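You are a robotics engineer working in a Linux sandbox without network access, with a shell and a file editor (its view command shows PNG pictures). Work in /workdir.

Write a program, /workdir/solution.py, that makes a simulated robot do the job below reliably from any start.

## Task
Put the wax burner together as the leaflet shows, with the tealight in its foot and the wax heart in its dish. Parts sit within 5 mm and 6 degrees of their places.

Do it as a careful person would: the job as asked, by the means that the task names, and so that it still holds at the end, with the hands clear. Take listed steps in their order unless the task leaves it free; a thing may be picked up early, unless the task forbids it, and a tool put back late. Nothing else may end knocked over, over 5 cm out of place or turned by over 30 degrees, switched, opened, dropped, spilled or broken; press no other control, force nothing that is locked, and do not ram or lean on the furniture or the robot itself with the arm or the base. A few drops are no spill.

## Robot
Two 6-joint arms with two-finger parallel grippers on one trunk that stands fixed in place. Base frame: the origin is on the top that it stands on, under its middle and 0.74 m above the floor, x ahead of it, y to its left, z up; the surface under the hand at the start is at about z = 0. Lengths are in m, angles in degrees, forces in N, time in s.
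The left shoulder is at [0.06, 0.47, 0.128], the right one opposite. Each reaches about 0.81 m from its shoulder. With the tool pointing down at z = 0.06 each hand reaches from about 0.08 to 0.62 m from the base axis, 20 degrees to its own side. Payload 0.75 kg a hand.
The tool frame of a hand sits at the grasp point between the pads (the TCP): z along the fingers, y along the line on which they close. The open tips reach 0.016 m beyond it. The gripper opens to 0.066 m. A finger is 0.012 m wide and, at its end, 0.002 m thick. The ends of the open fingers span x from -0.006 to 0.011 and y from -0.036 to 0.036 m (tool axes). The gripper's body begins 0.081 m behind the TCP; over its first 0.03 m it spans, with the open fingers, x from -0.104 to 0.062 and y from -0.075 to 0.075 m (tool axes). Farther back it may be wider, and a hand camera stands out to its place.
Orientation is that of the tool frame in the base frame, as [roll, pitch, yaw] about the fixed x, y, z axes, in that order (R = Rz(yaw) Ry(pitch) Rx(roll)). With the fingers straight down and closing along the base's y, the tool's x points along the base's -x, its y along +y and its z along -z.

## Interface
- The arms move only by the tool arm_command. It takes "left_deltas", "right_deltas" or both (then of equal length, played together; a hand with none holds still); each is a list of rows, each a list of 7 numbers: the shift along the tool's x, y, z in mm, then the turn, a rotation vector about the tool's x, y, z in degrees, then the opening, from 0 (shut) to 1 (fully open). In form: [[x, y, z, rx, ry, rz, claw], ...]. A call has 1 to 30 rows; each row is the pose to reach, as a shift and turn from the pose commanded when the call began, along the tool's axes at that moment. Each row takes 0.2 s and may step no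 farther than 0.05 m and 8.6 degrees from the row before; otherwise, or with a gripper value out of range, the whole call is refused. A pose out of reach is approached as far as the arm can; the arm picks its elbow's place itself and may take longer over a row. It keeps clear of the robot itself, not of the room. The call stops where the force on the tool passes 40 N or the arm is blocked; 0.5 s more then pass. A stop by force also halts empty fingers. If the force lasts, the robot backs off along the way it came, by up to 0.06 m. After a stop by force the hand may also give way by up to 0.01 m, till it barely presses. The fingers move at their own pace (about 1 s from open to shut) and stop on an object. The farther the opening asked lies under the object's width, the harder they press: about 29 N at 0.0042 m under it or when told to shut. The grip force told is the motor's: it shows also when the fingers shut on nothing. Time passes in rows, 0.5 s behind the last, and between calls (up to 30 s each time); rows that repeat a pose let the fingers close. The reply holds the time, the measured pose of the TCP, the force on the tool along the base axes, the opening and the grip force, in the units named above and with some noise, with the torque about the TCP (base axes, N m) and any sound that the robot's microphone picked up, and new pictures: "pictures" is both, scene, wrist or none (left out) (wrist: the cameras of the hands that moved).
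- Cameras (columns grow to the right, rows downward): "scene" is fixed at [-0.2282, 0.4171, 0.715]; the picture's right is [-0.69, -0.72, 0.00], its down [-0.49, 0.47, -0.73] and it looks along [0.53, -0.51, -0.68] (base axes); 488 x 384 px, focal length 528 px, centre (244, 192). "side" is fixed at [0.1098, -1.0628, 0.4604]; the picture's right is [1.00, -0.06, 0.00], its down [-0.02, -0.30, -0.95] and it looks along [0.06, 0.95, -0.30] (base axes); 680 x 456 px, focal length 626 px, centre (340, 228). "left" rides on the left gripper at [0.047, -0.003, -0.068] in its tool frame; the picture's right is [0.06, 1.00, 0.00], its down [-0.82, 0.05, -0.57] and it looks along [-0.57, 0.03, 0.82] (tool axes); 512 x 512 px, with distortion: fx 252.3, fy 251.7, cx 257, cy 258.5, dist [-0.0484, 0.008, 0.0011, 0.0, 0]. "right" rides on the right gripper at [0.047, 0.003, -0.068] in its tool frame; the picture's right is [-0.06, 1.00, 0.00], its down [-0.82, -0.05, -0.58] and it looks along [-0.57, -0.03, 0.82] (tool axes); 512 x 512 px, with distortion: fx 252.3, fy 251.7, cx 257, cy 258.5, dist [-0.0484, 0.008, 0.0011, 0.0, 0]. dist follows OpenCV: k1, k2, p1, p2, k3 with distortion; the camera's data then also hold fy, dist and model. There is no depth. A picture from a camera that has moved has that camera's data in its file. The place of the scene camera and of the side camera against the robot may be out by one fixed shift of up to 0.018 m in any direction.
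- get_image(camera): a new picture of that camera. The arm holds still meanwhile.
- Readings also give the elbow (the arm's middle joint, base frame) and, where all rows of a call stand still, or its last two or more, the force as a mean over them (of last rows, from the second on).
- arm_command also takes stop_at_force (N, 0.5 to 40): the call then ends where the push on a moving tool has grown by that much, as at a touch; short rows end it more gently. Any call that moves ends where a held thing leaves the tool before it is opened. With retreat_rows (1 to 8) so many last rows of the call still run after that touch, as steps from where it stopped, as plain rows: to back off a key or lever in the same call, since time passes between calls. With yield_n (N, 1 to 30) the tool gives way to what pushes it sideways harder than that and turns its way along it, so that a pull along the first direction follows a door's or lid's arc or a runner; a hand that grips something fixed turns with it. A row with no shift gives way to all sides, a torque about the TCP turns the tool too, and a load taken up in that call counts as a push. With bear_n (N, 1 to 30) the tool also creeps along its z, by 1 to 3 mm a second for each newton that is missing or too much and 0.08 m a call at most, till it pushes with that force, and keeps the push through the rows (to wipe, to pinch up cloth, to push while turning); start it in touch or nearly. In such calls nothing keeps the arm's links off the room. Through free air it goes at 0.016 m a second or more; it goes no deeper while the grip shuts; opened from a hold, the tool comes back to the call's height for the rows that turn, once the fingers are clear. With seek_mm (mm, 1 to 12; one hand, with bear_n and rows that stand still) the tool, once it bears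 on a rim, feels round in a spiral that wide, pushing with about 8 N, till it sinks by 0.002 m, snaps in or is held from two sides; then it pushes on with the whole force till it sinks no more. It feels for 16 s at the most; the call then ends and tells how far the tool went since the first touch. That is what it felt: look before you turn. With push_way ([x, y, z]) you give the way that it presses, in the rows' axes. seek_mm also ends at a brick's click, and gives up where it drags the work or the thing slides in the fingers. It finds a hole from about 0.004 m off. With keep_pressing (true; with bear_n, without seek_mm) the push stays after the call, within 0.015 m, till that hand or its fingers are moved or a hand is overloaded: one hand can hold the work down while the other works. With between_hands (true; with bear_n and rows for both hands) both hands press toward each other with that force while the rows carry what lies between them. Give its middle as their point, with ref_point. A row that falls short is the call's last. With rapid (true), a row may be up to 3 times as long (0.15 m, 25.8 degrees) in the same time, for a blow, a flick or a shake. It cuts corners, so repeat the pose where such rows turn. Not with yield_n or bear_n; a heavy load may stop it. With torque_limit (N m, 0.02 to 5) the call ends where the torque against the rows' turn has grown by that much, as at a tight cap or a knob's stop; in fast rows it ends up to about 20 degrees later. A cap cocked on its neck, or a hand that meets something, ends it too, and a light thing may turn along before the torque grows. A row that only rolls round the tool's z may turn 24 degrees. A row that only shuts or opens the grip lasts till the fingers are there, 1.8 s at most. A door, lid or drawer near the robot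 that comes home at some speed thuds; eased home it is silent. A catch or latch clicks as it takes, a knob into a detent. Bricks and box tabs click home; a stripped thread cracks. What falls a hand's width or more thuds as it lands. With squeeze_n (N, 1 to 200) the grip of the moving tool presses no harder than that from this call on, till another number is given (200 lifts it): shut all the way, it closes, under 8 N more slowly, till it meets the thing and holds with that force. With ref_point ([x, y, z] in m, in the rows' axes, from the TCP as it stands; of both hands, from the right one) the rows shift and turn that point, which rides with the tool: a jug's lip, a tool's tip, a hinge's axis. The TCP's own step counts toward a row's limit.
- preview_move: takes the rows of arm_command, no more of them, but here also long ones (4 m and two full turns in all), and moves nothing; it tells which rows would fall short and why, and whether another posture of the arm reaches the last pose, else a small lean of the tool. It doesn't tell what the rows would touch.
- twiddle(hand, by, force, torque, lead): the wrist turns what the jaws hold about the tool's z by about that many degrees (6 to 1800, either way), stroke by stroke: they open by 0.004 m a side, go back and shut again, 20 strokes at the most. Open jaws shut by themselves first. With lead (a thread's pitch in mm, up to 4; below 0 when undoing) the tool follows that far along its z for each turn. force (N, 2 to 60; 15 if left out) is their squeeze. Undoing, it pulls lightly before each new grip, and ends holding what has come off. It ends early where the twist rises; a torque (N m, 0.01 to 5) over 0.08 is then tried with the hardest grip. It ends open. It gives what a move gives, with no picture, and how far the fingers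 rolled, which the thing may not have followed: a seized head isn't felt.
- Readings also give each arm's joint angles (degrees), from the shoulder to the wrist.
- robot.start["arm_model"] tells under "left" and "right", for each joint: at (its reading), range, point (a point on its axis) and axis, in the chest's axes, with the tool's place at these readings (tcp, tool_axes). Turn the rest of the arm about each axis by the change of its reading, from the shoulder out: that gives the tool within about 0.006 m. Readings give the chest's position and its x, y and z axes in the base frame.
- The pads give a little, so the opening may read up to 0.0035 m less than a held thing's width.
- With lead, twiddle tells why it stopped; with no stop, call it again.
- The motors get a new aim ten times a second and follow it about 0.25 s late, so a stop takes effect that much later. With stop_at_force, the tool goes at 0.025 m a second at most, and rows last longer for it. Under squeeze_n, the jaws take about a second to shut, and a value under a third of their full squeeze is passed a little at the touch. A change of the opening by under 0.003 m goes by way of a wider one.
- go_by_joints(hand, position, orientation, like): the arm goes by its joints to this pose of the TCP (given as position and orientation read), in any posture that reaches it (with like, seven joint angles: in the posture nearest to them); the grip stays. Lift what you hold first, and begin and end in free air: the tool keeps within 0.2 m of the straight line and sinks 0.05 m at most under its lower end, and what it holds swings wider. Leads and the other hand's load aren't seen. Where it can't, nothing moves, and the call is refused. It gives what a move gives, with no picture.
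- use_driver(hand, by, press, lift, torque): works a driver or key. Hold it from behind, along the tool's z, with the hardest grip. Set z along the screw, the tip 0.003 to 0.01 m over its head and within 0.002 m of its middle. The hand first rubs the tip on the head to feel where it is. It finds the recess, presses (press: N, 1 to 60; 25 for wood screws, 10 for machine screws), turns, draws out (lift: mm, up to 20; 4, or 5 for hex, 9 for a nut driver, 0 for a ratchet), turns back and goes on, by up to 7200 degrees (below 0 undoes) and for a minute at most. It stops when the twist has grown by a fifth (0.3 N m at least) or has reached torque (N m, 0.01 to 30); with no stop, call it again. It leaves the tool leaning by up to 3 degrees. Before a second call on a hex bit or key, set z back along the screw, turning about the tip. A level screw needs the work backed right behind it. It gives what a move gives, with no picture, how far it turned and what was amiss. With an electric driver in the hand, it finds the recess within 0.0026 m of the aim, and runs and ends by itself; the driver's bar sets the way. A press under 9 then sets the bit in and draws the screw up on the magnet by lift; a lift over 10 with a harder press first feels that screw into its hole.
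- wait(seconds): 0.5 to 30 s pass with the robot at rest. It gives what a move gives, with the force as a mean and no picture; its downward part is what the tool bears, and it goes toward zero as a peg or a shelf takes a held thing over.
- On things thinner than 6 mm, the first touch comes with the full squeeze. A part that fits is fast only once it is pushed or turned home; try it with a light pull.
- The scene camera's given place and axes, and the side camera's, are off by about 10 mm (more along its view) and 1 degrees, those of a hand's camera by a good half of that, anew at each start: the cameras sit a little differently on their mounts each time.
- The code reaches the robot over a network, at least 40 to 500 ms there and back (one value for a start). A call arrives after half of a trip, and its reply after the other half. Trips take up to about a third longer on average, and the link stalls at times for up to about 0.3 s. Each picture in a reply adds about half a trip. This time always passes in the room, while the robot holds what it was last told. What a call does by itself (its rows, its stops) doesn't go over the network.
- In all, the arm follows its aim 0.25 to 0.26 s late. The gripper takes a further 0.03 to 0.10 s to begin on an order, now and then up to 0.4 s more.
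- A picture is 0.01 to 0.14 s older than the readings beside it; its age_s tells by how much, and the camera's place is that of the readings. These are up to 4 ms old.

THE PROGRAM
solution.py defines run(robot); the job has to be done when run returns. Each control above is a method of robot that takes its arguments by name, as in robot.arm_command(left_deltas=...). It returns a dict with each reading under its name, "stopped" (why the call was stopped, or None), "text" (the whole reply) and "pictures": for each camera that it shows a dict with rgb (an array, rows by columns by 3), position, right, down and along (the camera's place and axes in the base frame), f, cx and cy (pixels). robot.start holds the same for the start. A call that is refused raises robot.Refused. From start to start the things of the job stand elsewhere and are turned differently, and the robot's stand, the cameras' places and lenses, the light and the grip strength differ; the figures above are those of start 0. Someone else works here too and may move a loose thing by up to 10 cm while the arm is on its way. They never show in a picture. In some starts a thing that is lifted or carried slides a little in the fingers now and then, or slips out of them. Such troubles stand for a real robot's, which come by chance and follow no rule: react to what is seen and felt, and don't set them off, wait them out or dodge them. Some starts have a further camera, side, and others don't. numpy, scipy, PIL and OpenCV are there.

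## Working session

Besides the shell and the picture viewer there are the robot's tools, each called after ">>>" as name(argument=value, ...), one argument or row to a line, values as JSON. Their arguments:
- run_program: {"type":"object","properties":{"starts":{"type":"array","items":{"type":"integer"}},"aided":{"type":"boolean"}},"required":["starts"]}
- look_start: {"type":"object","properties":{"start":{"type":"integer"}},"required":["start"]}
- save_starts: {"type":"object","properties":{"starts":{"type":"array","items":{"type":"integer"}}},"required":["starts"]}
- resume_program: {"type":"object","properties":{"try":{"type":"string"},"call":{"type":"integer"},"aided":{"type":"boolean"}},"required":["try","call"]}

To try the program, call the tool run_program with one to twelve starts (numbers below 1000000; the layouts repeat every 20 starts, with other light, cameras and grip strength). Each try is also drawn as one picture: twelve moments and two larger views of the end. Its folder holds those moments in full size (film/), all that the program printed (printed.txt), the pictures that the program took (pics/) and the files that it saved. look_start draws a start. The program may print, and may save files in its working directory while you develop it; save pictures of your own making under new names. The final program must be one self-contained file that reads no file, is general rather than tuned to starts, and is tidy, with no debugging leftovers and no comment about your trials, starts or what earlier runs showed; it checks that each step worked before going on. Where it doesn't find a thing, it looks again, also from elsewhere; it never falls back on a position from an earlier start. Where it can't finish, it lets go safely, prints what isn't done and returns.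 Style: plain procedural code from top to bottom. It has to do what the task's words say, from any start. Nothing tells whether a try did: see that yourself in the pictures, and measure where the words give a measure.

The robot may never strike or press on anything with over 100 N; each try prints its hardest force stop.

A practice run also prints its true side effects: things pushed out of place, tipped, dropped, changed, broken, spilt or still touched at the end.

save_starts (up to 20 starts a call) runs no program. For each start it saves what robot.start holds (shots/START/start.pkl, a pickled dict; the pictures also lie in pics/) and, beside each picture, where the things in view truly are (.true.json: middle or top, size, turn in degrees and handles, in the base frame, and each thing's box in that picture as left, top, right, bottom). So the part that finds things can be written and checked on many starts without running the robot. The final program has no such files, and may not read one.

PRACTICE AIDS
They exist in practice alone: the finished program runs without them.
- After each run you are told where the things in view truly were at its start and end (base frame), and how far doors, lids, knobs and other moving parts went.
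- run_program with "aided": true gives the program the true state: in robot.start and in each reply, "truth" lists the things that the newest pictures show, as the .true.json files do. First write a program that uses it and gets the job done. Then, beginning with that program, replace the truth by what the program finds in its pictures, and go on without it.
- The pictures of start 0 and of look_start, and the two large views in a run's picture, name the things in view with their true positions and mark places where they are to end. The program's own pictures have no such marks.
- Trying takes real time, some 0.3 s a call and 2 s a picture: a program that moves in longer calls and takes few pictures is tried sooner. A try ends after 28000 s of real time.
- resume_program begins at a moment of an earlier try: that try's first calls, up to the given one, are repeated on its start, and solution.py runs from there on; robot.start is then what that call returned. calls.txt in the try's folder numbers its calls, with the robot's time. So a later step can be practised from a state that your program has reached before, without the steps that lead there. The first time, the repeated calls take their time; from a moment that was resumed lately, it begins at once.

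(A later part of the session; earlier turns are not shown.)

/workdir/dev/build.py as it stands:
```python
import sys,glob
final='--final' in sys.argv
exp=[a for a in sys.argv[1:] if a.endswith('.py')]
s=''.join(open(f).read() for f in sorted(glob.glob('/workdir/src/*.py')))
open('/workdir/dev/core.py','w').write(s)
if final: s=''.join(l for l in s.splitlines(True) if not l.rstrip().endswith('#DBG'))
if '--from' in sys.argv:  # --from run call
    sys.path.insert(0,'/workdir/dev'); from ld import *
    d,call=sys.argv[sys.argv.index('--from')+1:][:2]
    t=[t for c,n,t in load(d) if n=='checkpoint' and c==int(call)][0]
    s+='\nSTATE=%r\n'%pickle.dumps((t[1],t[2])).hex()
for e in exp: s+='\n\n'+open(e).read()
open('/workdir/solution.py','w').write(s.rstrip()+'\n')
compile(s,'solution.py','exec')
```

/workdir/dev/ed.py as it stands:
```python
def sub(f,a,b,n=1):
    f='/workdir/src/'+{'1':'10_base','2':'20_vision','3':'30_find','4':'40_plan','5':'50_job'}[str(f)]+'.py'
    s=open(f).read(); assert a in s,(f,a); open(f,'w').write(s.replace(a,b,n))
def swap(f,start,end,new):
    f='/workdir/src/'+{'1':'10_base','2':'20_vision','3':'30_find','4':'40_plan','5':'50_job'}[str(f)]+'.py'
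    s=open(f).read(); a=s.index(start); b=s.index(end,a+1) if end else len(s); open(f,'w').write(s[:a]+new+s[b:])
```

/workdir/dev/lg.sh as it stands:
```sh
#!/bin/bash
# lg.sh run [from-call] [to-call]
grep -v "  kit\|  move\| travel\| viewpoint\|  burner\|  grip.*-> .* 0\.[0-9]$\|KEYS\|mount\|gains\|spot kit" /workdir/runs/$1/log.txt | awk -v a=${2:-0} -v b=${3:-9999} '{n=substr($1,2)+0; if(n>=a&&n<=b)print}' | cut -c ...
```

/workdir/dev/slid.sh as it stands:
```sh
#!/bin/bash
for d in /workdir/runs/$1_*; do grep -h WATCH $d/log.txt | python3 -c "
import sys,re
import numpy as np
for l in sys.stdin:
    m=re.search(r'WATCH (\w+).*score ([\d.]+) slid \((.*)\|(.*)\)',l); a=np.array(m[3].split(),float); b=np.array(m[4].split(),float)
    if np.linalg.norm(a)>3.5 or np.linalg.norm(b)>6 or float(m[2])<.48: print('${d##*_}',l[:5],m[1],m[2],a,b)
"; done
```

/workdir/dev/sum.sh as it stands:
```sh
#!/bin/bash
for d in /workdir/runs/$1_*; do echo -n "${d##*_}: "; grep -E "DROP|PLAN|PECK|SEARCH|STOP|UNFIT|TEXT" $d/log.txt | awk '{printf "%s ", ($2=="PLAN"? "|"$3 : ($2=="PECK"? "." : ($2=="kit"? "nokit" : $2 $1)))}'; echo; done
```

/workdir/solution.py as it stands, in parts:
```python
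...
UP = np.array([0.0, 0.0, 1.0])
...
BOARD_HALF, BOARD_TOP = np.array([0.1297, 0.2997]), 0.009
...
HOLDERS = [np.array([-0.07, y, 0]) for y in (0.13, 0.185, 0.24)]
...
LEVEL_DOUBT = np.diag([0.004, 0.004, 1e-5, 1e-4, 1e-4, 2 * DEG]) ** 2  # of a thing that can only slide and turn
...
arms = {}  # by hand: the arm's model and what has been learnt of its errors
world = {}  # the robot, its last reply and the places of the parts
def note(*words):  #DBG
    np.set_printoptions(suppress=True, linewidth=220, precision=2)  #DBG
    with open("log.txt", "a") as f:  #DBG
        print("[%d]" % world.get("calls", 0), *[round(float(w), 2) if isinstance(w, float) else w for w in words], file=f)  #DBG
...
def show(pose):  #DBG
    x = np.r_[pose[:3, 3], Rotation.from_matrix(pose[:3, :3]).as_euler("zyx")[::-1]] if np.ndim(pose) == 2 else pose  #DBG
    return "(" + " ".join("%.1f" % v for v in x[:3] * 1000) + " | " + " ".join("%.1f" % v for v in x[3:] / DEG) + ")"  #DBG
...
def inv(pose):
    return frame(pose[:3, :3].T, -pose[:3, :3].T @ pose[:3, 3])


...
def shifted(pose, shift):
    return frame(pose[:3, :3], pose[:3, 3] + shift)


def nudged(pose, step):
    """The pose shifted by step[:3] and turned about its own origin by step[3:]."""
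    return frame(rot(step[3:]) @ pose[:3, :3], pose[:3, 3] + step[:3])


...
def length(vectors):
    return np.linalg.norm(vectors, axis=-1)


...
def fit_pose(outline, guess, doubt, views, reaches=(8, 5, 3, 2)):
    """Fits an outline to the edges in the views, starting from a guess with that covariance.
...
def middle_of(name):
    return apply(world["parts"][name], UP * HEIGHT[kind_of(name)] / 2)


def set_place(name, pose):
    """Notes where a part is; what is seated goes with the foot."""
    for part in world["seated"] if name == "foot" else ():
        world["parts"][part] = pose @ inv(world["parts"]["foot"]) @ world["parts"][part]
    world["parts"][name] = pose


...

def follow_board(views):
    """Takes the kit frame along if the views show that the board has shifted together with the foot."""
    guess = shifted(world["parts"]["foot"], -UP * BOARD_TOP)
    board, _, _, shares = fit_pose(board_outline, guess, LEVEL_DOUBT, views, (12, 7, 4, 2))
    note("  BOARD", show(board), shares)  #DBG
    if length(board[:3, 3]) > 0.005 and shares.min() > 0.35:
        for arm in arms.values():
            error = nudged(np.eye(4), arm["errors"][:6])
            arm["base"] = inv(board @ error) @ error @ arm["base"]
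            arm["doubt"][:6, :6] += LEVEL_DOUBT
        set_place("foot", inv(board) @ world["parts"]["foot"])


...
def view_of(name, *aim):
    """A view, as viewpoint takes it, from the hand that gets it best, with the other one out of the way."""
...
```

>>> run_program(
  starts=[40,41,42,43,44,45,46,47,48,49],
)

```text
start 40: the program ran to its end; ended at 703 s after 254 calls; force stops 0; side effects: none; picture: runs/019_start40/film.png
truly, at the start (base frame, m): white tealight middle [0.28, -0.239, 0.017], turned 4.0 degrees; brass leg middle [0.203, 0.17, 0.058], turned -90.0 degrees; brass leg middle [0.203, 0.225, 0.058], turned -90.0 degrees; brass leg middle [0.203, 0.28, 0.058], turned -90.0 degrees; wooden ring middle [0.323, 0.225, 0.027], turned -60.0 degrees; green wax dish middle [0.289, -0.161, 0.024], turned 91.0 degrees; large pink wax heart middle [0.163, -0.039, 0.017], turned -38.0 degrees; burner foot middle [0.273, 0.04, 0.02], turned -90.0 degrees; wax burner leaflet middle [0.531, 0.049, 0.133], turned -91.0 degrees; wax burner board middle [0.273, 0.04, 0.013], turned -90.0 degrees
truly, at the end (base frame, m): white tealight middle [0.273, 0.04, 0.032], turned 20.0 degrees; brass leg middle [0.25, 0.0, 0.065], turned -90.0 degrees; brass leg middle [0.319, 0.04, 0.065], turned -90.0 degrees; brass leg middle [0.25, 0.08, 0.065], turned -90.0 degrees; wooden ring middle [0.273, 0.04, 0.107], turned -90.0 degrees; green wax dish middle [0.273, 0.04, 0.116], turned 105.0 degrees; large pink wax heart middle [0.273, 0.039, 0.115], turned -90.0 degrees; burner foot middle [0.273, 0.04, 0.02], turned -90.0 degrees; wax burner board middle [0.273, 0.04, 0.013], turned -90.0 degrees; wax burner leaflet middle [0.531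, 0.049, 0.133], turned -91.0 degrees
The wax burner is put together.

start 41: the program ran to its end; ended at 741 s after 269 calls; force stops 0; side effects: none; picture: runs/019_start41/film.png
truly, at the start (base frame, m): white tealight middle [0.343, 0.104, 0.017], turned 64.0 degrees; brass leg middle [0.153, 0.17, 0.058], turned -90.0 degrees; brass leg middle [0.153, 0.225, 0.058], turned -90.0 degrees; brass leg middle [0.153, 0.28, 0.058], turned -90.0 degrees; wooden ring middle [0.273, 0.225, 0.027], turned -60.0 degrees; green wax dish middle [0.232, -0.267, 0.022], turned -147.0 degrees; large pink wax heart middle [0.113, -0.216, 0.017], turned 121.0 degrees; wax burner leaflet middle [0.483, 0.04, 0.133], turned -90.0 degrees; burner foot middle [0.223, 0.04, 0.02], turned -90.0 degrees; wax burner board middle [0.223, 0.04, 0.013], turned -90.0 degrees
truly, at the end (base frame, m): white tealight middle [0.224, 0.04, 0.032], turned 48.0 degrees; brass leg middle [0.2, 0.0, 0.065], turned -90.0 degrees; brass leg middle [0.269, 0.04, 0.065], turned -75.0 degrees; brass leg middle [0.2, 0.08, 0.065], turned -105.0 degrees; wooden ring middle [0.223, 0.04, 0.107], turned -90.0 degrees; green wax dish middle [0.222, 0.04, 0.117], turned -69.0 degrees; large pink wax heart middle [0.223, 0.04, 0.115], turned -90.0 degrees; burner foot middle [0.223, 0.04, 0.02], turned -90.0 degrees; wax burner board middle [0.223, 0.04, 0.013], turned -90.0 degrees; wax burner leaflet middle [0.483, 0.04, 0.133], turned -90.0 degrees
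The wax burner is put together.

start 42: the program ran to its end; ended at 818 s after 276 calls; force stops 0; side effects: none; picture: runs/019_start42/film.png
truly, at the start (base frame, m): white tealight middle [0.252, -0.017, 0.017], turned -51.0 degrees; brass leg middle [0.153, 0.22, 0.058], turned -90.0 degrees; brass leg middle [0.153, 0.275, 0.058], turned -90.0 degrees; brass leg middle [0.153, 0.33, 0.058], turned -90.0 degrees; wooden ring middle [0.273, 0.275, 0.027], turned -60.0 degrees; green wax dish middle [0.216, -0.131, 0.024], turned 118.0 degrees; large pink wax heart middle [0.124, -0.184, 0.017], turned 86.0 degrees; wax burner leaflet middle [0.469, 0.033, 0.133], turned -90.0 degrees; burner foot middle [0.223, 0.09, 0.02], turned -90.0 degrees; wax burner board middle [0.223, 0.09, 0.013], turned -90.0 degrees
truly, at the end (base frame, m): white tealight middle [0.224, 0.09, 0.032], turned -66.0 degrees; brass leg middle [0.2, 0.05, 0.065], turned -90.0 degrees; brass leg middle [0.269, 0.09, 0.065], turned -89.0 degrees; brass leg middle [0.2, 0.13, 0.065], turned 15.0 degrees; wooden ring middle [0.223, 0.09, 0.107], turned -90.0 degrees; green wax dish middle [0.223, 0.089, 0.116], turned 135.0 degrees; large pink wax heart middle [0.223, 0.089, 0.115], turned -90.0 degrees; burner foot middle [0.223, 0.09, 0.02], turned -90.0 degrees; wax burner board middle [0.223, 0.09, 0.013], turned -90.0 degrees; wax burner leaflet middle [0.469, 0.033, 0.133], turned -90.0 degrees
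The wax burner is put together.

start 43: the program ran to its end; ended at 826 s after 290 calls; force stops 0; side effects: none; picture: runs/019_start43/film.png
truly, at the start (base frame, m): white tealight middle [0.347, -0.008, 0.017], turned 43.0 degrees; brass leg middle [0.153, 0.17, 0.058], turned -90.0 degrees; brass leg middle [0.153, 0.225, 0.058], turned -90.0 degrees; brass leg middle [0.153, 0.28, 0.058], turned -90.0 degrees; wooden ring middle [0.273, 0.225, 0.027], turned -60.0 degrees; green wax dish middle [0.279, -0.211, 0.024], turned 71.0 degrees; large pink wax heart middle [0.087, -0.184, 0.015], turned 44.0 degrees; burner foot middle [0.223, 0.04, 0.02], turned -90.0 degrees; wax burner leaflet middle [0.483, 0.04, 0.133], turned -90.0 degrees; wax burner board middle [0.223, 0.04, 0.013], turned -90.0 degrees
truly, at the end (base frame, m): white tealight middle [0.223, 0.039, 0.032], turned 13.0 degrees; brass leg middle [0.2, 0.0, 0.065], turned -89.0 degrees; brass leg middle [0.269, 0.04, 0.065], turned -74.0 degrees; brass leg middle [0.2, 0.08, 0.065], turned -104.0 degrees; wooden ring middle [0.223, 0.04, 0.107], turned -90.0 degrees; green wax dish middle [0.222, 0.04, 0.116], turned 80.0 degrees; large pink wax heart middle [0.222, 0.041, 0.115], turned -88.0 degrees; burner foot middle [0.223, 0.04, 0.02], turned -90.0 degrees; wax burner board middle [0.223, 0.04, 0.013], turned -90.0 degrees; wax burner leaflet middle [0.483, 0.04, 0.133], turned -90.0 degrees
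The wax burner is put together.

start 44: the program ran to its end; ended at 673 s after 262 calls; force stops 0; side effects: none; picture: runs/019_start44/film.png
truly, at the start (base frame, m): white tealight middle [0.285, -0.136, 0.017], turned 89.0 degrees; brass leg middle [0.203, 0.12, 0.058], turned -90.0 degrees; brass leg middle [0.203, 0.175, 0.058], turned -90.0 degrees; brass leg middle [0.203, 0.23, 0.058], turned -90.0 degrees; wooden ring middle [0.323, 0.175, 0.027], turned -60.0 degrees; green wax dish middle [0.284, -0.215, 0.024], turned 175.0 degrees; large pink wax heart middle [0.409, -0.09, 0.015], turned -97.0 degrees; burner foot middle [0.273, -0.01, 0.02], turned -90.0 degrees; wax burner board middle [0.273, -0.01, 0.013], turned -90.0 degrees; wax burner leaflet middle [0.533, -0.01, 0.133], turned -90.0 degrees
truly, at the end (base frame, m): white tealight middle [0.273, -0.01, 0.032], turned 88.0 degrees; brass leg middle [0.25, -0.05, 0.065], turned -91.0 degrees; brass leg middle [0.319, -0.01, 0.065], turned -90.0 degrees; brass leg middle [0.25, 0.03, 0.065], turned -90.0 degrees; wooden ring middle [0.273, -0.009, 0.107], turned -90.0 degrees; green wax dish middle [0.273, -0.009, 0.116], turned -159.0 degrees; large pink wax heart middle [0.272, -0.009, 0.115], turned -90.0 degrees; burner foot middle [0.273, -0.01, 0.02], turned -90.0 degrees; wax burner board middle [0.273, -0.01, 0.013], turned -90.0 degrees; wax burner leaflet middle [0.533, -0.01, 0.133], turned -90.0 degrees
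The wax burner is put together.

start 45: the program ran to its end; ended at 745 s after 277 calls; force stops 0; side effects: none; picture: runs/019_start45/film.png
truly, at the start (base frame, m): white tealight middle [0.114, -0.245, 0.017], turned 1.0 degrees; brass leg middle [0.153, 0.17, 0.058], turned -90.0 degrees; brass leg middle [0.153, 0.225, 0.058], turned -90.0 degrees; brass leg middle [0.153, 0.28, 0.058], turned -90.0 degrees; wooden ring middle [0.273, 0.225, 0.027], turned -60.0 degrees; green wax dish middle [0.238, -0.194, 0.024], turned 150.0 degrees; large pink wax heart middle [0.112, -0.187, 0.017], turned -115.0 degrees; wax burner leaflet middle [0.473, 0.004, 0.133], turned -91.0 degrees; burner foot middle [0.223, 0.04, 0.02], turned -90.0 degrees; wax burner board middle [0.223, 0.04, 0.013], turned -90.0 degrees
truly, at the end (base frame, m): white tealight middle [0.223, 0.04, 0.032], turned 16.0 degrees; brass leg middle [0.2, 0.0, 0.065], turned -90.0 degrees; brass leg middle [0.269, 0.04, 0.065], turned -90.0 degrees; brass leg middle [0.2, 0.08, 0.065], turned -105.0 degrees; wooden ring middle [0.223, 0.04, 0.107], turned -90.0 degrees; green wax dish middle [0.223, 0.04, 0.116], turned 164.0 degrees; large pink wax heart middle [0.223, 0.039, 0.115], turned -89.0 degrees; burner foot middle [0.223, 0.04, 0.02], turned -90.0 degrees; wax burner board middle [0.223, 0.04, 0.013], turned -90.0 degrees; wax burner leaflet middle [0.473, 0.004, 0.133], turned -91.0 degrees
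The wax burner is put together.

start 46: the program ran to its end; ended at 801 s after 266 calls; force stops 0; side effects: none; picture: runs/019_start46/film.png
truly, at the start (base frame, m): white tealight middle [0.104, 0.196, 0.017], turned 121.0 degrees; brass leg middle [0.153, 0.17, 0.058], turned -90.0 degrees; brass leg middle [0.153, 0.225, 0.058], turned -90.0 degrees; brass leg middle [0.153, 0.28, 0.058], turned -90.0 degrees; wooden ring middle [0.273, 0.225, 0.027], turned -60.0 degrees; green wax dish middle [0.316, -0.089, 0.024], turned -96.0 degrees; large pink wax heart middle [0.115, -0.158, 0.017], turned 58.0 degrees
truly, at the end (base frame, m): white tealight middle [0.223, 0.04, 0.032], turned 45.0 degrees; brass leg middle [0.2, 0.0, 0.065], turned -90.0 degrees; brass leg middle [0.269, 0.04, 0.065], turned -75.0 degrees; brass leg middle [0.2, 0.08, 0.065], turned -105.0 degrees; wooden ring middle [0.223, 0.04, 0.107], turned -90.0 degrees; green wax dish middle [0.223, 0.039, 0.116], turned -77.0 degrees; large pink wax heart middle [0.223, 0.038, 0.115], turned -87.0 degrees; wax burner leaflet middle [0.475, -0.032, 0.133], turned -90.0 degrees; burner foot middle [0.223, 0.04, 0.02], turned -90.0 degrees; wax burner board middle [0.223, 0.04, 0.013], turned -90.0 degrees
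The wax burner is put together.

start 47: the program ran to its end; ended at 795 s after 274 calls; force stops 0; side effects: none; picture: runs/019_start47/film.png
truly, at the start (base frame, m): white tealight middle [0.138, 0.042, 0.015], turned -120.0 degrees; brass leg middle [0.203, 0.07, 0.058], turned -90.0 degrees; brass leg middle [0.203, 0.125, 0.058], turned -90.0 degrees; brass leg middle [0.203, 0.18, 0.058], turned -90.0 degrees; wooden ring middle [0.323, 0.125, 0.027], turned -60.0 degrees; green wax dish middle [0.293, -0.29, 0.024], turned -76.0 degrees; large pink wax heart middle [0.184, -0.353, 0.017], turned -92.0 degrees; wax burner leaflet middle [0.529, -0.052, 0.133], turned -91.0 degrees; burner foot middle [0.273, -0.06, 0.02], turned -90.0 degrees; wax burner board middle [0.273, -0.06, 0.013], turned -90.0 degrees
truly, at the end (base frame, m): white tealight middle [0.273, -0.06, 0.032], turned -79.0 degrees; brass leg middle [0.25, -0.1, 0.065], turned -105.0 degrees; brass leg middle [0.319, -0.06, 0.065], turned -91.0 degrees; brass leg middle [0.25, -0.02, 0.065], turned -105.0 degrees; wooden ring middle [0.273, -0.06, 0.107], turned -90.0 degrees; green wax dish middle [0.273, -0.06, 0.116], turned -45.0 degrees; large pink wax heart middle [0.273, -0.061, 0.115], turned -89.0 degrees; burner foot middle [0.273, -0.06, 0.02], turned -90.0 degrees; wax burner board middle [0.273, -0.06, 0.013], turned -90.0 degrees; wax burner leaflet middle [0.529, -0.052, 0.133], turned -91.0 degrees
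The wax burner is put together.

start 48: the program ran to its end; ended at 943 s after 317 calls; force stops 0; side effects: none; picture: runs/019_start48/film.png
truly, at the start (base frame, m): white tealight middle [0.137, -0.314, 0.016], turned 168.0 degrees; brass leg middle [0.153, 0.12, 0.058], turned -90.0 degrees; brass leg middle [0.153, 0.175, 0.058], turned -90.0 degrees; brass leg middle [0.153, 0.23, 0.058], turned -90.0 degrees; wooden ring middle [0.273, 0.175, 0.027], turned -60.0 degrees; green wax dish middle [0.313, -0.177, 0.024], turned -172.0 degrees; large pink wax heart middle [0.105, 0.07, 0.017], turned 31.0 degrees; wax burner leaflet middle [0.483, -0.01, 0.133], turned -90.0 degrees; burner foot middle [0.223, -0.01, 0.02], turned -90.0 degrees; wax burner board middle [0.223, -0.01, 0.013], turned -90.0 degrees
truly, at the end (base frame, m): white tealight middle [0.223, -0.01, 0.032], turned 103.0 degrees; brass leg middle [0.2, -0.05, 0.065], turned -90.0 degrees; brass leg middle [0.269, -0.01, 0.065], turned -75.0 degrees; brass leg middle [0.2, 0.03, 0.065], turned -105.0 degrees; wooden ring middle [0.223, -0.01, 0.107], turned -90.0 degrees; green wax dish middle [0.223, -0.011, 0.116], turned -135.0 degrees; large pink wax heart middle [0.223, -0.01, 0.115], turned -89.0 degrees; burner foot middle [0.223, -0.01, 0.02], turned -90.0 degrees; wax burner board middle [0.223, -0.01, 0.013], turned -90.0 degrees; wax burner leaflet middle [0.483, -0.01, 0.133], turned -90.0 degrees
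The wax burner is put together.

start 49: the program ran to its end; ended at 1008 s after 340 calls; force stops 0; side effects: none; picture: runs/019_start49/film.png
truly, at the start (base frame, m): white tealight middle [0.206, -0.216, 0.017], turned -54.0 degrees; brass leg middle [0.203, 0.12, 0.058], turned -90.0 degrees; brass leg middle [0.203, 0.175, 0.058], turned -90.0 degrees; brass leg middle [0.203, 0.23, 0.058], turned -90.0 degrees; wooden ring middle [0.323, 0.175, 0.027], turned -60.0 degrees; green wax dish middle [0.336, -0.213, 0.024], turned -164.0 degrees; large pink wax heart middle [0.194, 0.086, 0.017], turned 4.0 degrees; burner foot middle [0.273, -0.01, 0.02], turned -90.0 degrees; wax burner leaflet middle [0.52, 0.028, 0.133], turned -91.0 degrees; wax burner board middle [0.273, -0.01, 0.013], turned -90.0 degrees
truly, at the end (base frame, m): white tealight middle [0.273, -0.01, 0.032], turned -41.0 degrees; brass leg middle [0.25, -0.05, 0.065], turned -90.0 degrees; brass leg middle [0.319, -0.01, 0.065], turned -75.0 degrees; brass leg middle [0.25, 0.03, 0.065], turned -105.0 degrees; wooden ring middle [0.273, -0.01, 0.107], turned -90.0 degrees; green wax dish middle [0.273, -0.011, 0.116], turned -136.0 degrees; large pink wax heart middle [0.273, -0.01, 0.115], turned -89.0 degrees; burner foot middle [0.273, -0.01, 0.02], turned -90.0 degrees; wax burner board middle [0.273, -0.01, 0.013], turned -90.0 degrees; wax burner leaflet middle [0.52, 0.028, 0.133], turned -91.0 degrees
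The wax burner is put together.
```

```bash
cd /workdir/dev; cp -r ../src ../tmp/src_019; ./sum.sh 019 | cut -c1-260; ./slid.sh 019; grep -h "STOP\|UNFIT\|TEXT" ../runs/019_*/log.txt | cut -c1-150 | sort | uniq -c | sort -rn | head; grep "LOAD" ../runs/019_*/log.txt | awk '{for(i=1;i<=NF;i++) if($i=="score" && $(i+1)<0.55) print}' | cut -c9-150
```

```text
start40: |tealight . |leg . |leg . |leg . |ring . |dish . |heart . 
start41: |tealight . |leg . |leg . |leg . |ring . |dish . |heart . 
start42: |tealight . |leg . |leg . |leg . |ring . SEARCH[209] |dish . |heart . 
start43: |tealight . |leg . |leg . |leg . |ring . |dish SEARCH[215] |dish . |heart . 
start44: |tealight . |leg . |leg . |leg . |ring . |dish . |heart |heart . 
start45: |tealight . |leg . |leg . |leg . |ring . |dish . SEARCH[244] |heart . 
start46: |tealight . |leg . |leg . |leg . |ring . |dish . |heart . 
start47: |tealight . . . |leg . |leg . |leg . |ring . |dish . |heart . 
start48: |tealight . . . |leg . |leg . |leg . |ring . |dish TEXT[229] STOP[229] |dish . |heart . . 
start49: |tealight SEARCH[50] |tealight . |leg TEXT[103] STOP[103] |leg . |leg . |leg . |ring . |dish . |heart |heart . 
start43 [182] ring 0.7 [ 0.2 -0.5 -4.6] [-0.1 -0.3  1.1]
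start45 [187] ring 0.65 [-0.4 -3.1 -5.1] [-1.2  1.2  0.1]
start47 [197] ring 0.62 [-0.5  1.   3.5] [-1.5  4.  -2.1]
start48 [262] dish 0.81 [ 0.1 -2.1 -3.4] [-4.5 -0.2  0. ]
start49 [166] leg 0.97 [-1.5  1.5 -3.6] [2.3 1.9 0. ]
      1 [229] TEXT stopped in row 14 (right hand): the held thing left the tool; the commanded pose is now the measured one
      1 [229] STOP InterruptedError the right arm has stopped short
      1 [103] TEXT stopped in row 14 (left hand): the held thing left the tool; the commanded pose is now the measured one
      1 [103] STOP InterruptedError the left arm has stopped short
019_start43/log.txt:[46]   LOAD tealight score 0.37 slid (0.4 0.0 -0.4 | 1.1 -0.2 -0.0) w 36.4
```

```bash
cd /workdir/dev && W=140 ./lg.sh 019_start42 190 216; echo; W=140 ./lg.sh 019_start45 228 250; echo; W=140 ./lg.sh 019_start48 226 256; echo;  W=170 ./lg.sh 019_start49 99 142
```

```text
[196] INSPECT ring (0.7 0.6 102.0 | 0.3 0.3 -0.1) 0.85
[196] SEATED? ring [ 0.48 -0.28 -0.98] 0.4 -0.12
[196] CHECKPOINT dish 569.4
[201] INSPECT dish (-7.9 -210.0 16.4 | 0.6 -3.3 -0.0) 0.0
[206]   BOARD (0.1 0.1 -0.0 | 0.0 0.0 0.0) [0.57 0.82]
[209] SEARCH dish [  -6.43 -220.74    0.  ] 1.0 (-46.8 -172.6 7.9 | 1.1 -0.1 0.0)
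[213] INSPECT dish (-47.3 -174.0 9.5 | -0.5 0.0 0.0) 0.87
[213] PLAN dish left 0.1 grip (1.0 40.4 33.3 | 174.0 10.0 -180.0) open 24.0 take (-8.0 -164.2 42.7 | 168.3 -3.2 -105.8) put (35.6 19.0 134.3

[232] INSPECT dish (0.4 0.1 102.8 | 0.7 -0.5 60.1) 0.95
[232] SEATED? dish [-0.11 -0.1   1.82] 0.87 -0.0
[232] CHECKPOINT heart 625.1
[237] INSPECT heart (-110.4 -232.4 6.1 | 10.5 -7.1 165.9) 0.3
[242]   BOARD (0.0 1.0 -0.0 | 0.0 -0.0 -0.0) [0.44 0.71]
[244] SEARCH heart [-115.93 -241.71    0.  ] 0.65 (-109.9 -229.6 12.4 | -6.5 -7.2 -24.7)
[248] INSPECT heart (-110.7 -226.4 9.2 | 2.0 -1.1 -24.5) 0.81
[248] PLAN heart right 1.56 grip (4.0 -1.8 21.5 | -180.0 0.0 132.0) open 52.0 take (-108.1 -230.4 30.6 | -178.0 1.1 156.5) put (4.2 -2.2 128

[227]   approach (90.2 -166.4 9.3 | 0.2 -0.2 30.0) 0.76 miss [-0.87  0.49 -0.13]
[228]   grip right 0.0 -> 3.2 21.2
[229] TEXT stopped in row 14 (right hand): the held thing left the tool; the commanded pose is now the measured one
[229] STOP InterruptedError the right arm has stopped short
[238] INSPECT dish (97.0 -190.1 10.1 | -0.4 0.6 30.5) 0.82
[242]   BOARD (0.5 0.3 -0.0 | 0.0 0.0 0.1) [0.62 0.7 ]
[246] INSPECT ring (0.3 0.2 102.8 | 0.1 -0.3 -0.1) 0.82
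[246] SEATED? ring [ 0.02  0.07 -0.2 ] 0.33 -0.16
[246] PLAN dish right 0.17 grip (1.0 40.4 33.3 | 174.0 10.0 -180.0) open 24.0 take (62.7 -169.0 43.6 | -174.6 9.5 118.6) put (-40.1 1.1 134.
[250]   approach (97.0 -189.8 9.5 | -0.3 0.5 60.5) 0.9 miss [ -4.92  -1.32 -46.69]
[252]   approach (97.1 -190.0 9.7 | -0.1 0.4 60.4) 0.82 miss [ -1.81  -1.08 -20.32]
[254]   approach (97.0 -189.3 9.8 | -0.0 0.3 60.4) 0.68 miss [0.08 0.54 0.09]
[255]   grip right 0.0 -> 2.3 20.3

[99]   approach (-70.0 130.2 10.6 | 0.0 0.2 -75.0) 0.92 miss [ -0.07  -1.06 -20.3 ]
[101]   approach (-70.1 130.5 10.7 | 0.0 0.1 -75.0) 0.9 miss [ 0.67 -0.31  0.42]
[102]   grip left 0.0 -> 9.0 17.5
[103] TEXT stopped in row 14 (left hand): the held thing left the tool; the commanded pose is now the measured one
[103] STOP InterruptedError the left arm has stopped short
[112] INSPECT leg 1 (-70.1 130.3 10.7 | -0.1 0.0 -74.8) 0.91
[117]   BOARD (0.1 -3.4 -0.0 | -0.0 0.0 -0.0) [0.69 0.61]
[117] PLAN leg 1 left 0.05 grip (1.0 0.0 69.4 | -180.0 10.0 180.0) open 30.0 take (-69.8 129.4 80.1 | 170.3 2.6 -105.0) put (-22.7 -41.7 86.4 | 170.3 2.6 -104.7)
[120]   approach (-70.1 130.3 10.7 | -0.1 0.0 -74.8) 0.85 miss [ -7.37  -0.17 -65.32]
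[122]   approach (-70.3 130.5 10.7 | -0.0 0.1 -74.8) 0.91 miss [ -2.75  -0.47 -20.26]
[124]   approach (-70.3 130.8 10.9 | -0.0 -0.0 -74.8) 0.9 miss [-0.44 -0.21  0.24]
[125]   grip left 0.0 -> 9.0 17.9
[127]   LOAD leg 1 score 0.92 slid (0.7 -1.2 -0.1 | -0.8 -0.6 -0.0) w 9.0
[132]   WATCH leg 1 [-0.16 -0.23 30.95] 0.25 -0.0 score 0.94 slid (-0.0 0.3 -0.3 | 0.0 0.1 0.0) w 9.0
[136]   WATCH leg 1 [ 0.33 -0.15  1.45] 0.41 -0.0 score 0.94 slid (-0.1 0.2 -0.2 | 0.4 0.2 0.0) w 9.0
[136]   PECK leg 1 0 True felt [ 0.48 -0.31  1.64] gap 28.85
```

```bash
cd /workdir/dev && awk '{n=substr($1,2)+0; if(n>=103&&n<=120)print}' ../runs/019_start49/log.txt | grep -v travel | cut -c1-170; grep -h "WATCH tea\|PECK tea" ../runs/019_start47/log.txt ../runs/019_start48/log.txt | cut -c1-130;  grep -h "WATCH heart\|PECK heart\|SEATED? heart" ../runs/019_start46/log.txt ../runs/019_start48/log.txt | cut -c1-130
```

```text
[103] TEXT stopped in row 14 (left hand): the held thing left the tool; the commanded pose is now the measured one
[103] STOP InterruptedError the left arm has stopped short
[104]   grip left 22.0 -> 22.1 0.0
[105]   move left (-71.7 135.0 188.4 | 170.6 2.4 -104.9) miss (1.0 0.5 -2.4 | 0.3 0.0 0.2) F [-0.1, 1.0, -0.6] w 22.1
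[106]   move left (-71.4 138.0 215.9 | 170.9 2.4 -105.1) miss (0.2 0.7 -1.7 | 0.2 -0.1 -0.1) F [0.2, -0.5, 0.1] w 22.1
[107]  viewpoint left [np.float64(0.6), np.float64(0.9)]
[108]   move left (-96.5 164.8 141.6 | 169.3 12.0 -137.8) miss (0.2 -1.1 1.3 | -0.3 -0.0 0.1) F [0.3, -2.6, 0.3] w 22.1
[109]   grip left 66.0 -> 66.0 0.1
[110]   kit left [97] [0.47] tool moved (0.1 0.6 -0.0 | -0.1 -0.0 -0.0)
[110]  viewpoint left [np.float64(2.5), np.float64(0.1)]
[111]   move left (-44.2 164.3 141.6 | 165.6 -7.0 -64.8) miss (0.5 0.2 0.3 | -0.1 0.1 0.0) F [-0.6, 0.2, -1.0] w 66.0
[112]   kit left [177] [0.77] tool moved (-0.4 -0.2 -0.1 | 0.0 -0.0 0.1)
[112] INSPECT leg 1 (-70.1 130.3 10.7 | -0.1 0.0 -74.8) 0.91
[112]  viewpoint left [np.float64(0.1), np.float64(0.1)]
[114]   move left (-23.1 30.9 106.7 | 171.6 9.9 -139.4) miss (-0.2 -0.1 -1.1 | 0.1 -0.1 0.2) F [-0.3, 0.3, -1.1] w 66.0
[115]   kit left [71] [0.68] tool moved (0.3 -0.1 -0.1 | 0.1 -0.0 -0.0)
[115]  viewpoint left [np.float64(0.9), np.float64(0.2)]
[116]   move left (10.7 21.1 111.9 | 177.0 -0.3 -85.2) miss (-0.6 -0.0 -0.3 | 0.0 0.1 -0.1) F [-0.7, -0.6, -1.1] w 66.0
[117]   kit left [118] [0.66] tool moved (0.2 0.1 0.2 | 0.1 -0.0 0.1)
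[117]   burner (0.0 -0.9 9.0 | 0.0 0.0 -0.0) [114 100]
[117]   BOARD (0.1 -3.4 -0.0 | -0.0 0.0 -0.0) [0.69 0.61]
[117] PLAN leg 1 left 0.05 grip (1.0 0.0 69.4 | -180.0 10.0 180.0) open 30.0 take (-69.8 129.4 80.1 | 170.3 2.6 -105.0) put (-22.7 -41.7 86.4 | 170.3 2.6 -104.7)
[118]   move left (-71.3 134.9 144.8 | 170.3 2.6 -105.0) miss (0.5 -1.5 1.0 | -0.2 -0.3 -0.1) F [1.0, -1.1, -0.7] w 66.0
[119]   grip left 30.0 -> 29.8 0.1
[120]   kit left [91] [0.51] tool moved (-0.0 -0.1 0.0 | -0.0 0.1 -0.1)
[120]   approach (-70.1 130.3 10.7 | -0.1 0.0 -74.8) 0.85 miss [ -7.37  -0.17 -65.32]
[52]   WATCH tealight [ 1.3  -0.57 28.4 ] 6.02 -0.0 score 0.77 slid (0.9 0.7 1.8 | 2.1 -5.4 0.0) w 36.7
[56]   WATCH tealight [1.05 1.35 3.48] 4.41 0.0 score 0.89 slid (0.9 0.2 1.0 | 1.6 -4.1 -0.1) w 36.8
[56]   PECK tealight 0 False felt [0.11 1.12 2.45] gap -1.77
[59]   WATCH tealight [ 1.26  1.25 15.69] 3.07 -0.0 score 0.91 slid (0.6 -0.0 0.3 | 0.9 -2.8 -0.0) w 36.8
[63]   WATCH tealight [0.93 0.5  3.41] 3.02 -0.0 score 0.91 slid (0.6 0.2 0.5 | 0.6 -2.6 -0.0) w 36.8
[63]   PECK tealight 1 False felt [0.28 0.25 2.89] gap -2.18
[66]   WATCH tealight [ 1.28  1.01 14.28] 1.22 0.0 score 0.98 slid (0.1 0.1 -0.2 | 0.3 -0.6 -0.0) w 36.8
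[70]   WATCH tealight [0.95 0.29 3.31] 2.72 0.0 score 0.93 slid (0.5 0.4 0.8 | 1.2 -2.1 -0.0) w 36.8
[70]   PECK tealight 2 True felt [ 0.43 -0.08  2.51] gap -2.05
[50]   WATCH tealight [ 0.54  0.51 23.65] 0.87 -0.0 score 0.95 slid (-0.3 0.7 -0.5 | 0.9 -0.2 0.0) w 36.8
[54]   WATCH tealight [1.38 0.61 3.7 ] 4.98 0.0 score 0.84 slid (0.9 0.1 0.9 | 1.1 -4.6 -0.0) w 36.8
[54]   PECK tealight 0 False felt [0.45 0.5  2.76] gap -0.8
[57]   WATCH tealight [ 1.68  0.4  16.34] 2.93 -0.0 score 0.86 slid (0.6 -0.0 0.6 | 0.4 -2.7 0.0) w 36.8
[61]   WATCH tealight [1.23 0.37 4.19] 2.86 -0.0 score 0.91 slid (0.5 0.4 0.4 | 1.5 -2.1 -0.0) w 36.8
[61]   PECK tealight 1 False felt [0.78 0.02 3.75] gap -1.66
[64]   WATCH tealight [ 1.05  0.13 15.7 ] 0.57 -0.0 score 0.95 slid (-0.1 0.2 -0.2 | 0.4 0.7 0.0) w 36.8
[68]   WATCH tealight [0.61 0.13 3.07] 1.36 0.0 score 0.89 slid (0.0 0.1 0.1 | 0.7 -0.6 -0.0) w 36.8
[68]   PECK tealight 2 True felt [ 0.57 -0.01  2.98] gap -1.54
[252]   WATCH heart [ 0.49 -0.92 43.48] 0.8 -1.47 score 1.0 slid (0.2 -0.6 1.0 | -0.8 0.2 -0.0) w 30.1
[256]   WATCH heart [-0.15 -0.64  0.65] 1.72 0.32 score 0.85 slid (0.1 0.2 -0.5 | 1.0 -1.4 0.5) w 30.1
[256]   PECK heart 0 True felt [-0.26 -0.84  1.12] gap 3.34
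[264] SEATED? heart [-0.35 -0.48  0.38] 2.43 3.16
[297]   WATCH heart [ 0.51 -1.79 41.56] 2.55 -3.56 score 0.93 slid (-0.0 -1.0 -0.3 | -2.5 0.4 -3.3) w 30.2
[301]   WATCH heart [ 0.93 -1.04  3.87] 3.38 0.65 score 0.9 slid (0.7 0.6 -0.4 | 2.3 -2.7 1.0) w 30.2
[301]   PECK heart 0 True felt [ 0.19 -1.68  4.3 ] gap 1.41
[304]   WATCH heart [-0.09 -1.06 32.29] 0.31 -0.38 score 1.0 slid (0.1 0.1 -0.4 | 0.2 -0.0 0.1) w 30.2
[308]   WATCH heart [0.97 0.79 2.76] 2.9 0.58 score 0.9 slid (0.5 0.4 -0.3 | 1.9 -2.2 0.8) w 30.2
[308]   PECK heart 1 True felt [0.51 0.35 3.06] gap 1.92
[316] SEATED? heart [0.22 0.05 0.35] 0.62 1.22
```

View /workdir/runs/019_start49/film.png

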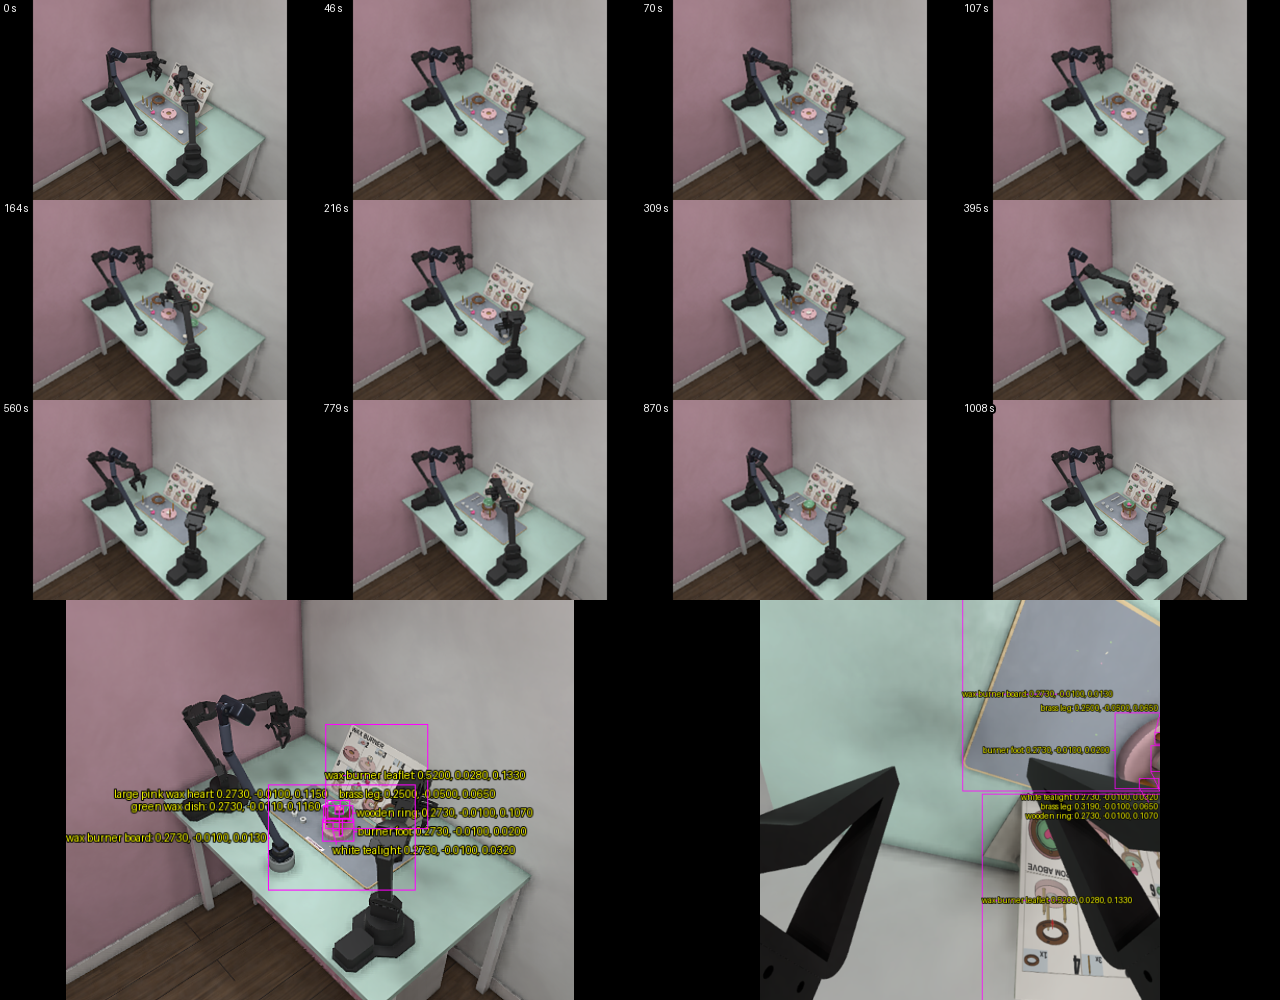

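```bash
cd /workdir/dev && cat > /tmp/e.py <<'E'
import sys; sys.path.insert(0,'/workdir/dev')
from ed import *
swap(3,'def follow_board',None,'''def follow_board(view):
    """Takes the kit frame along if the view shows that the board has shifted together with the foot."""
    fits = [fit_pose(board_outline, guess, LEVEL_DOUBT, [view], (12, 7, 4, 2))
            for guess in (np.eye(4), shifted(world["parts"]["foot"], -UP * BOARD_TOP))]
    board, _, counts, _ = max(fits, key=lambda fit: fit[2][0])
    note("  BOARD", show(board), [fit[2:] for fit in fits])  #DBG
    if length(board[:3, 3]) > 0.005 and counts[0] > 80:
        for arm in arms.values():
            error = nudged(np.eye(4), arm["errors"][:6])
            arm["base"] = inv(board @ error) @ error @ arm["base"]
            arm["doubt"][:6, :6] += LEVEL_DOUBT
        set_place("foot", inv(board) @ world["parts"]["foot"])


''')
sub(5,'''        follow_board(views)
''','''        if with_burner and length(middle_of("foot")[:2]) > 0.008:
            follow_board(view_of(name, HOLDERS[1], 70, 0, 0.27))
''')
E
python3 /tmp/e.py; python3 build.py --final; cd ..; wc solution.py; awk 'length>120{print FILENAME": "FNR": "length}' solution.py; python3 -m pyflakes solution.py 2>&1 | head; python3 - <<'E'
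import ast,re
s=open('/workdir/solution.py').read(); t=ast.parse(s)
names=[]
for n in t.body:
    if isinstance(n,ast.FunctionDef): names.append(n.name)
    elif isinstance(n,ast.Assign):
        names+=[x.id for tt in n.targets for x in ast.walk(tt) if isinstance(x,ast.Name)]
print('unused',[n for n in names if len(re.findall(r'\b'+n+r'\b',s))<2])
for f in ast.walk(t):
    if isinstance(f,ast.FunctionDef):
        st={x.id for x in ast.walk(f) if isinstance(x,ast.Name) and isinstance(x.ctx,ast.Store)}|{a.arg for a in f.args.args}
        ld={x.id for x in ast.walk(f) if isinstance(x,ast.Name) and isinstance(x.ctx,ast.Load)}
        u=st-ld-{'_'}; sh=st&set(names)
        if u or sh: print(f.name,'unused',u,'shadows',sh)
E
```

```text
 1374  8579 65680 solution.py
solution.py: 27: 121
solution.py: 543: 121
solution.py: 552: 122
solution.py: 553: 124
solution.py: 1020: 123
solution.py: 1025: 129
solution.py: 1116: 122
solution.py: 1147: 121
python3.13: No module named pyflakes
unused ['run']
move unused set() shadows {'travel'}
fit_pose unused set() shadows {'placed'}
spot unused set() shadows {'other'}
watch unused {'name'} shadows set()
```

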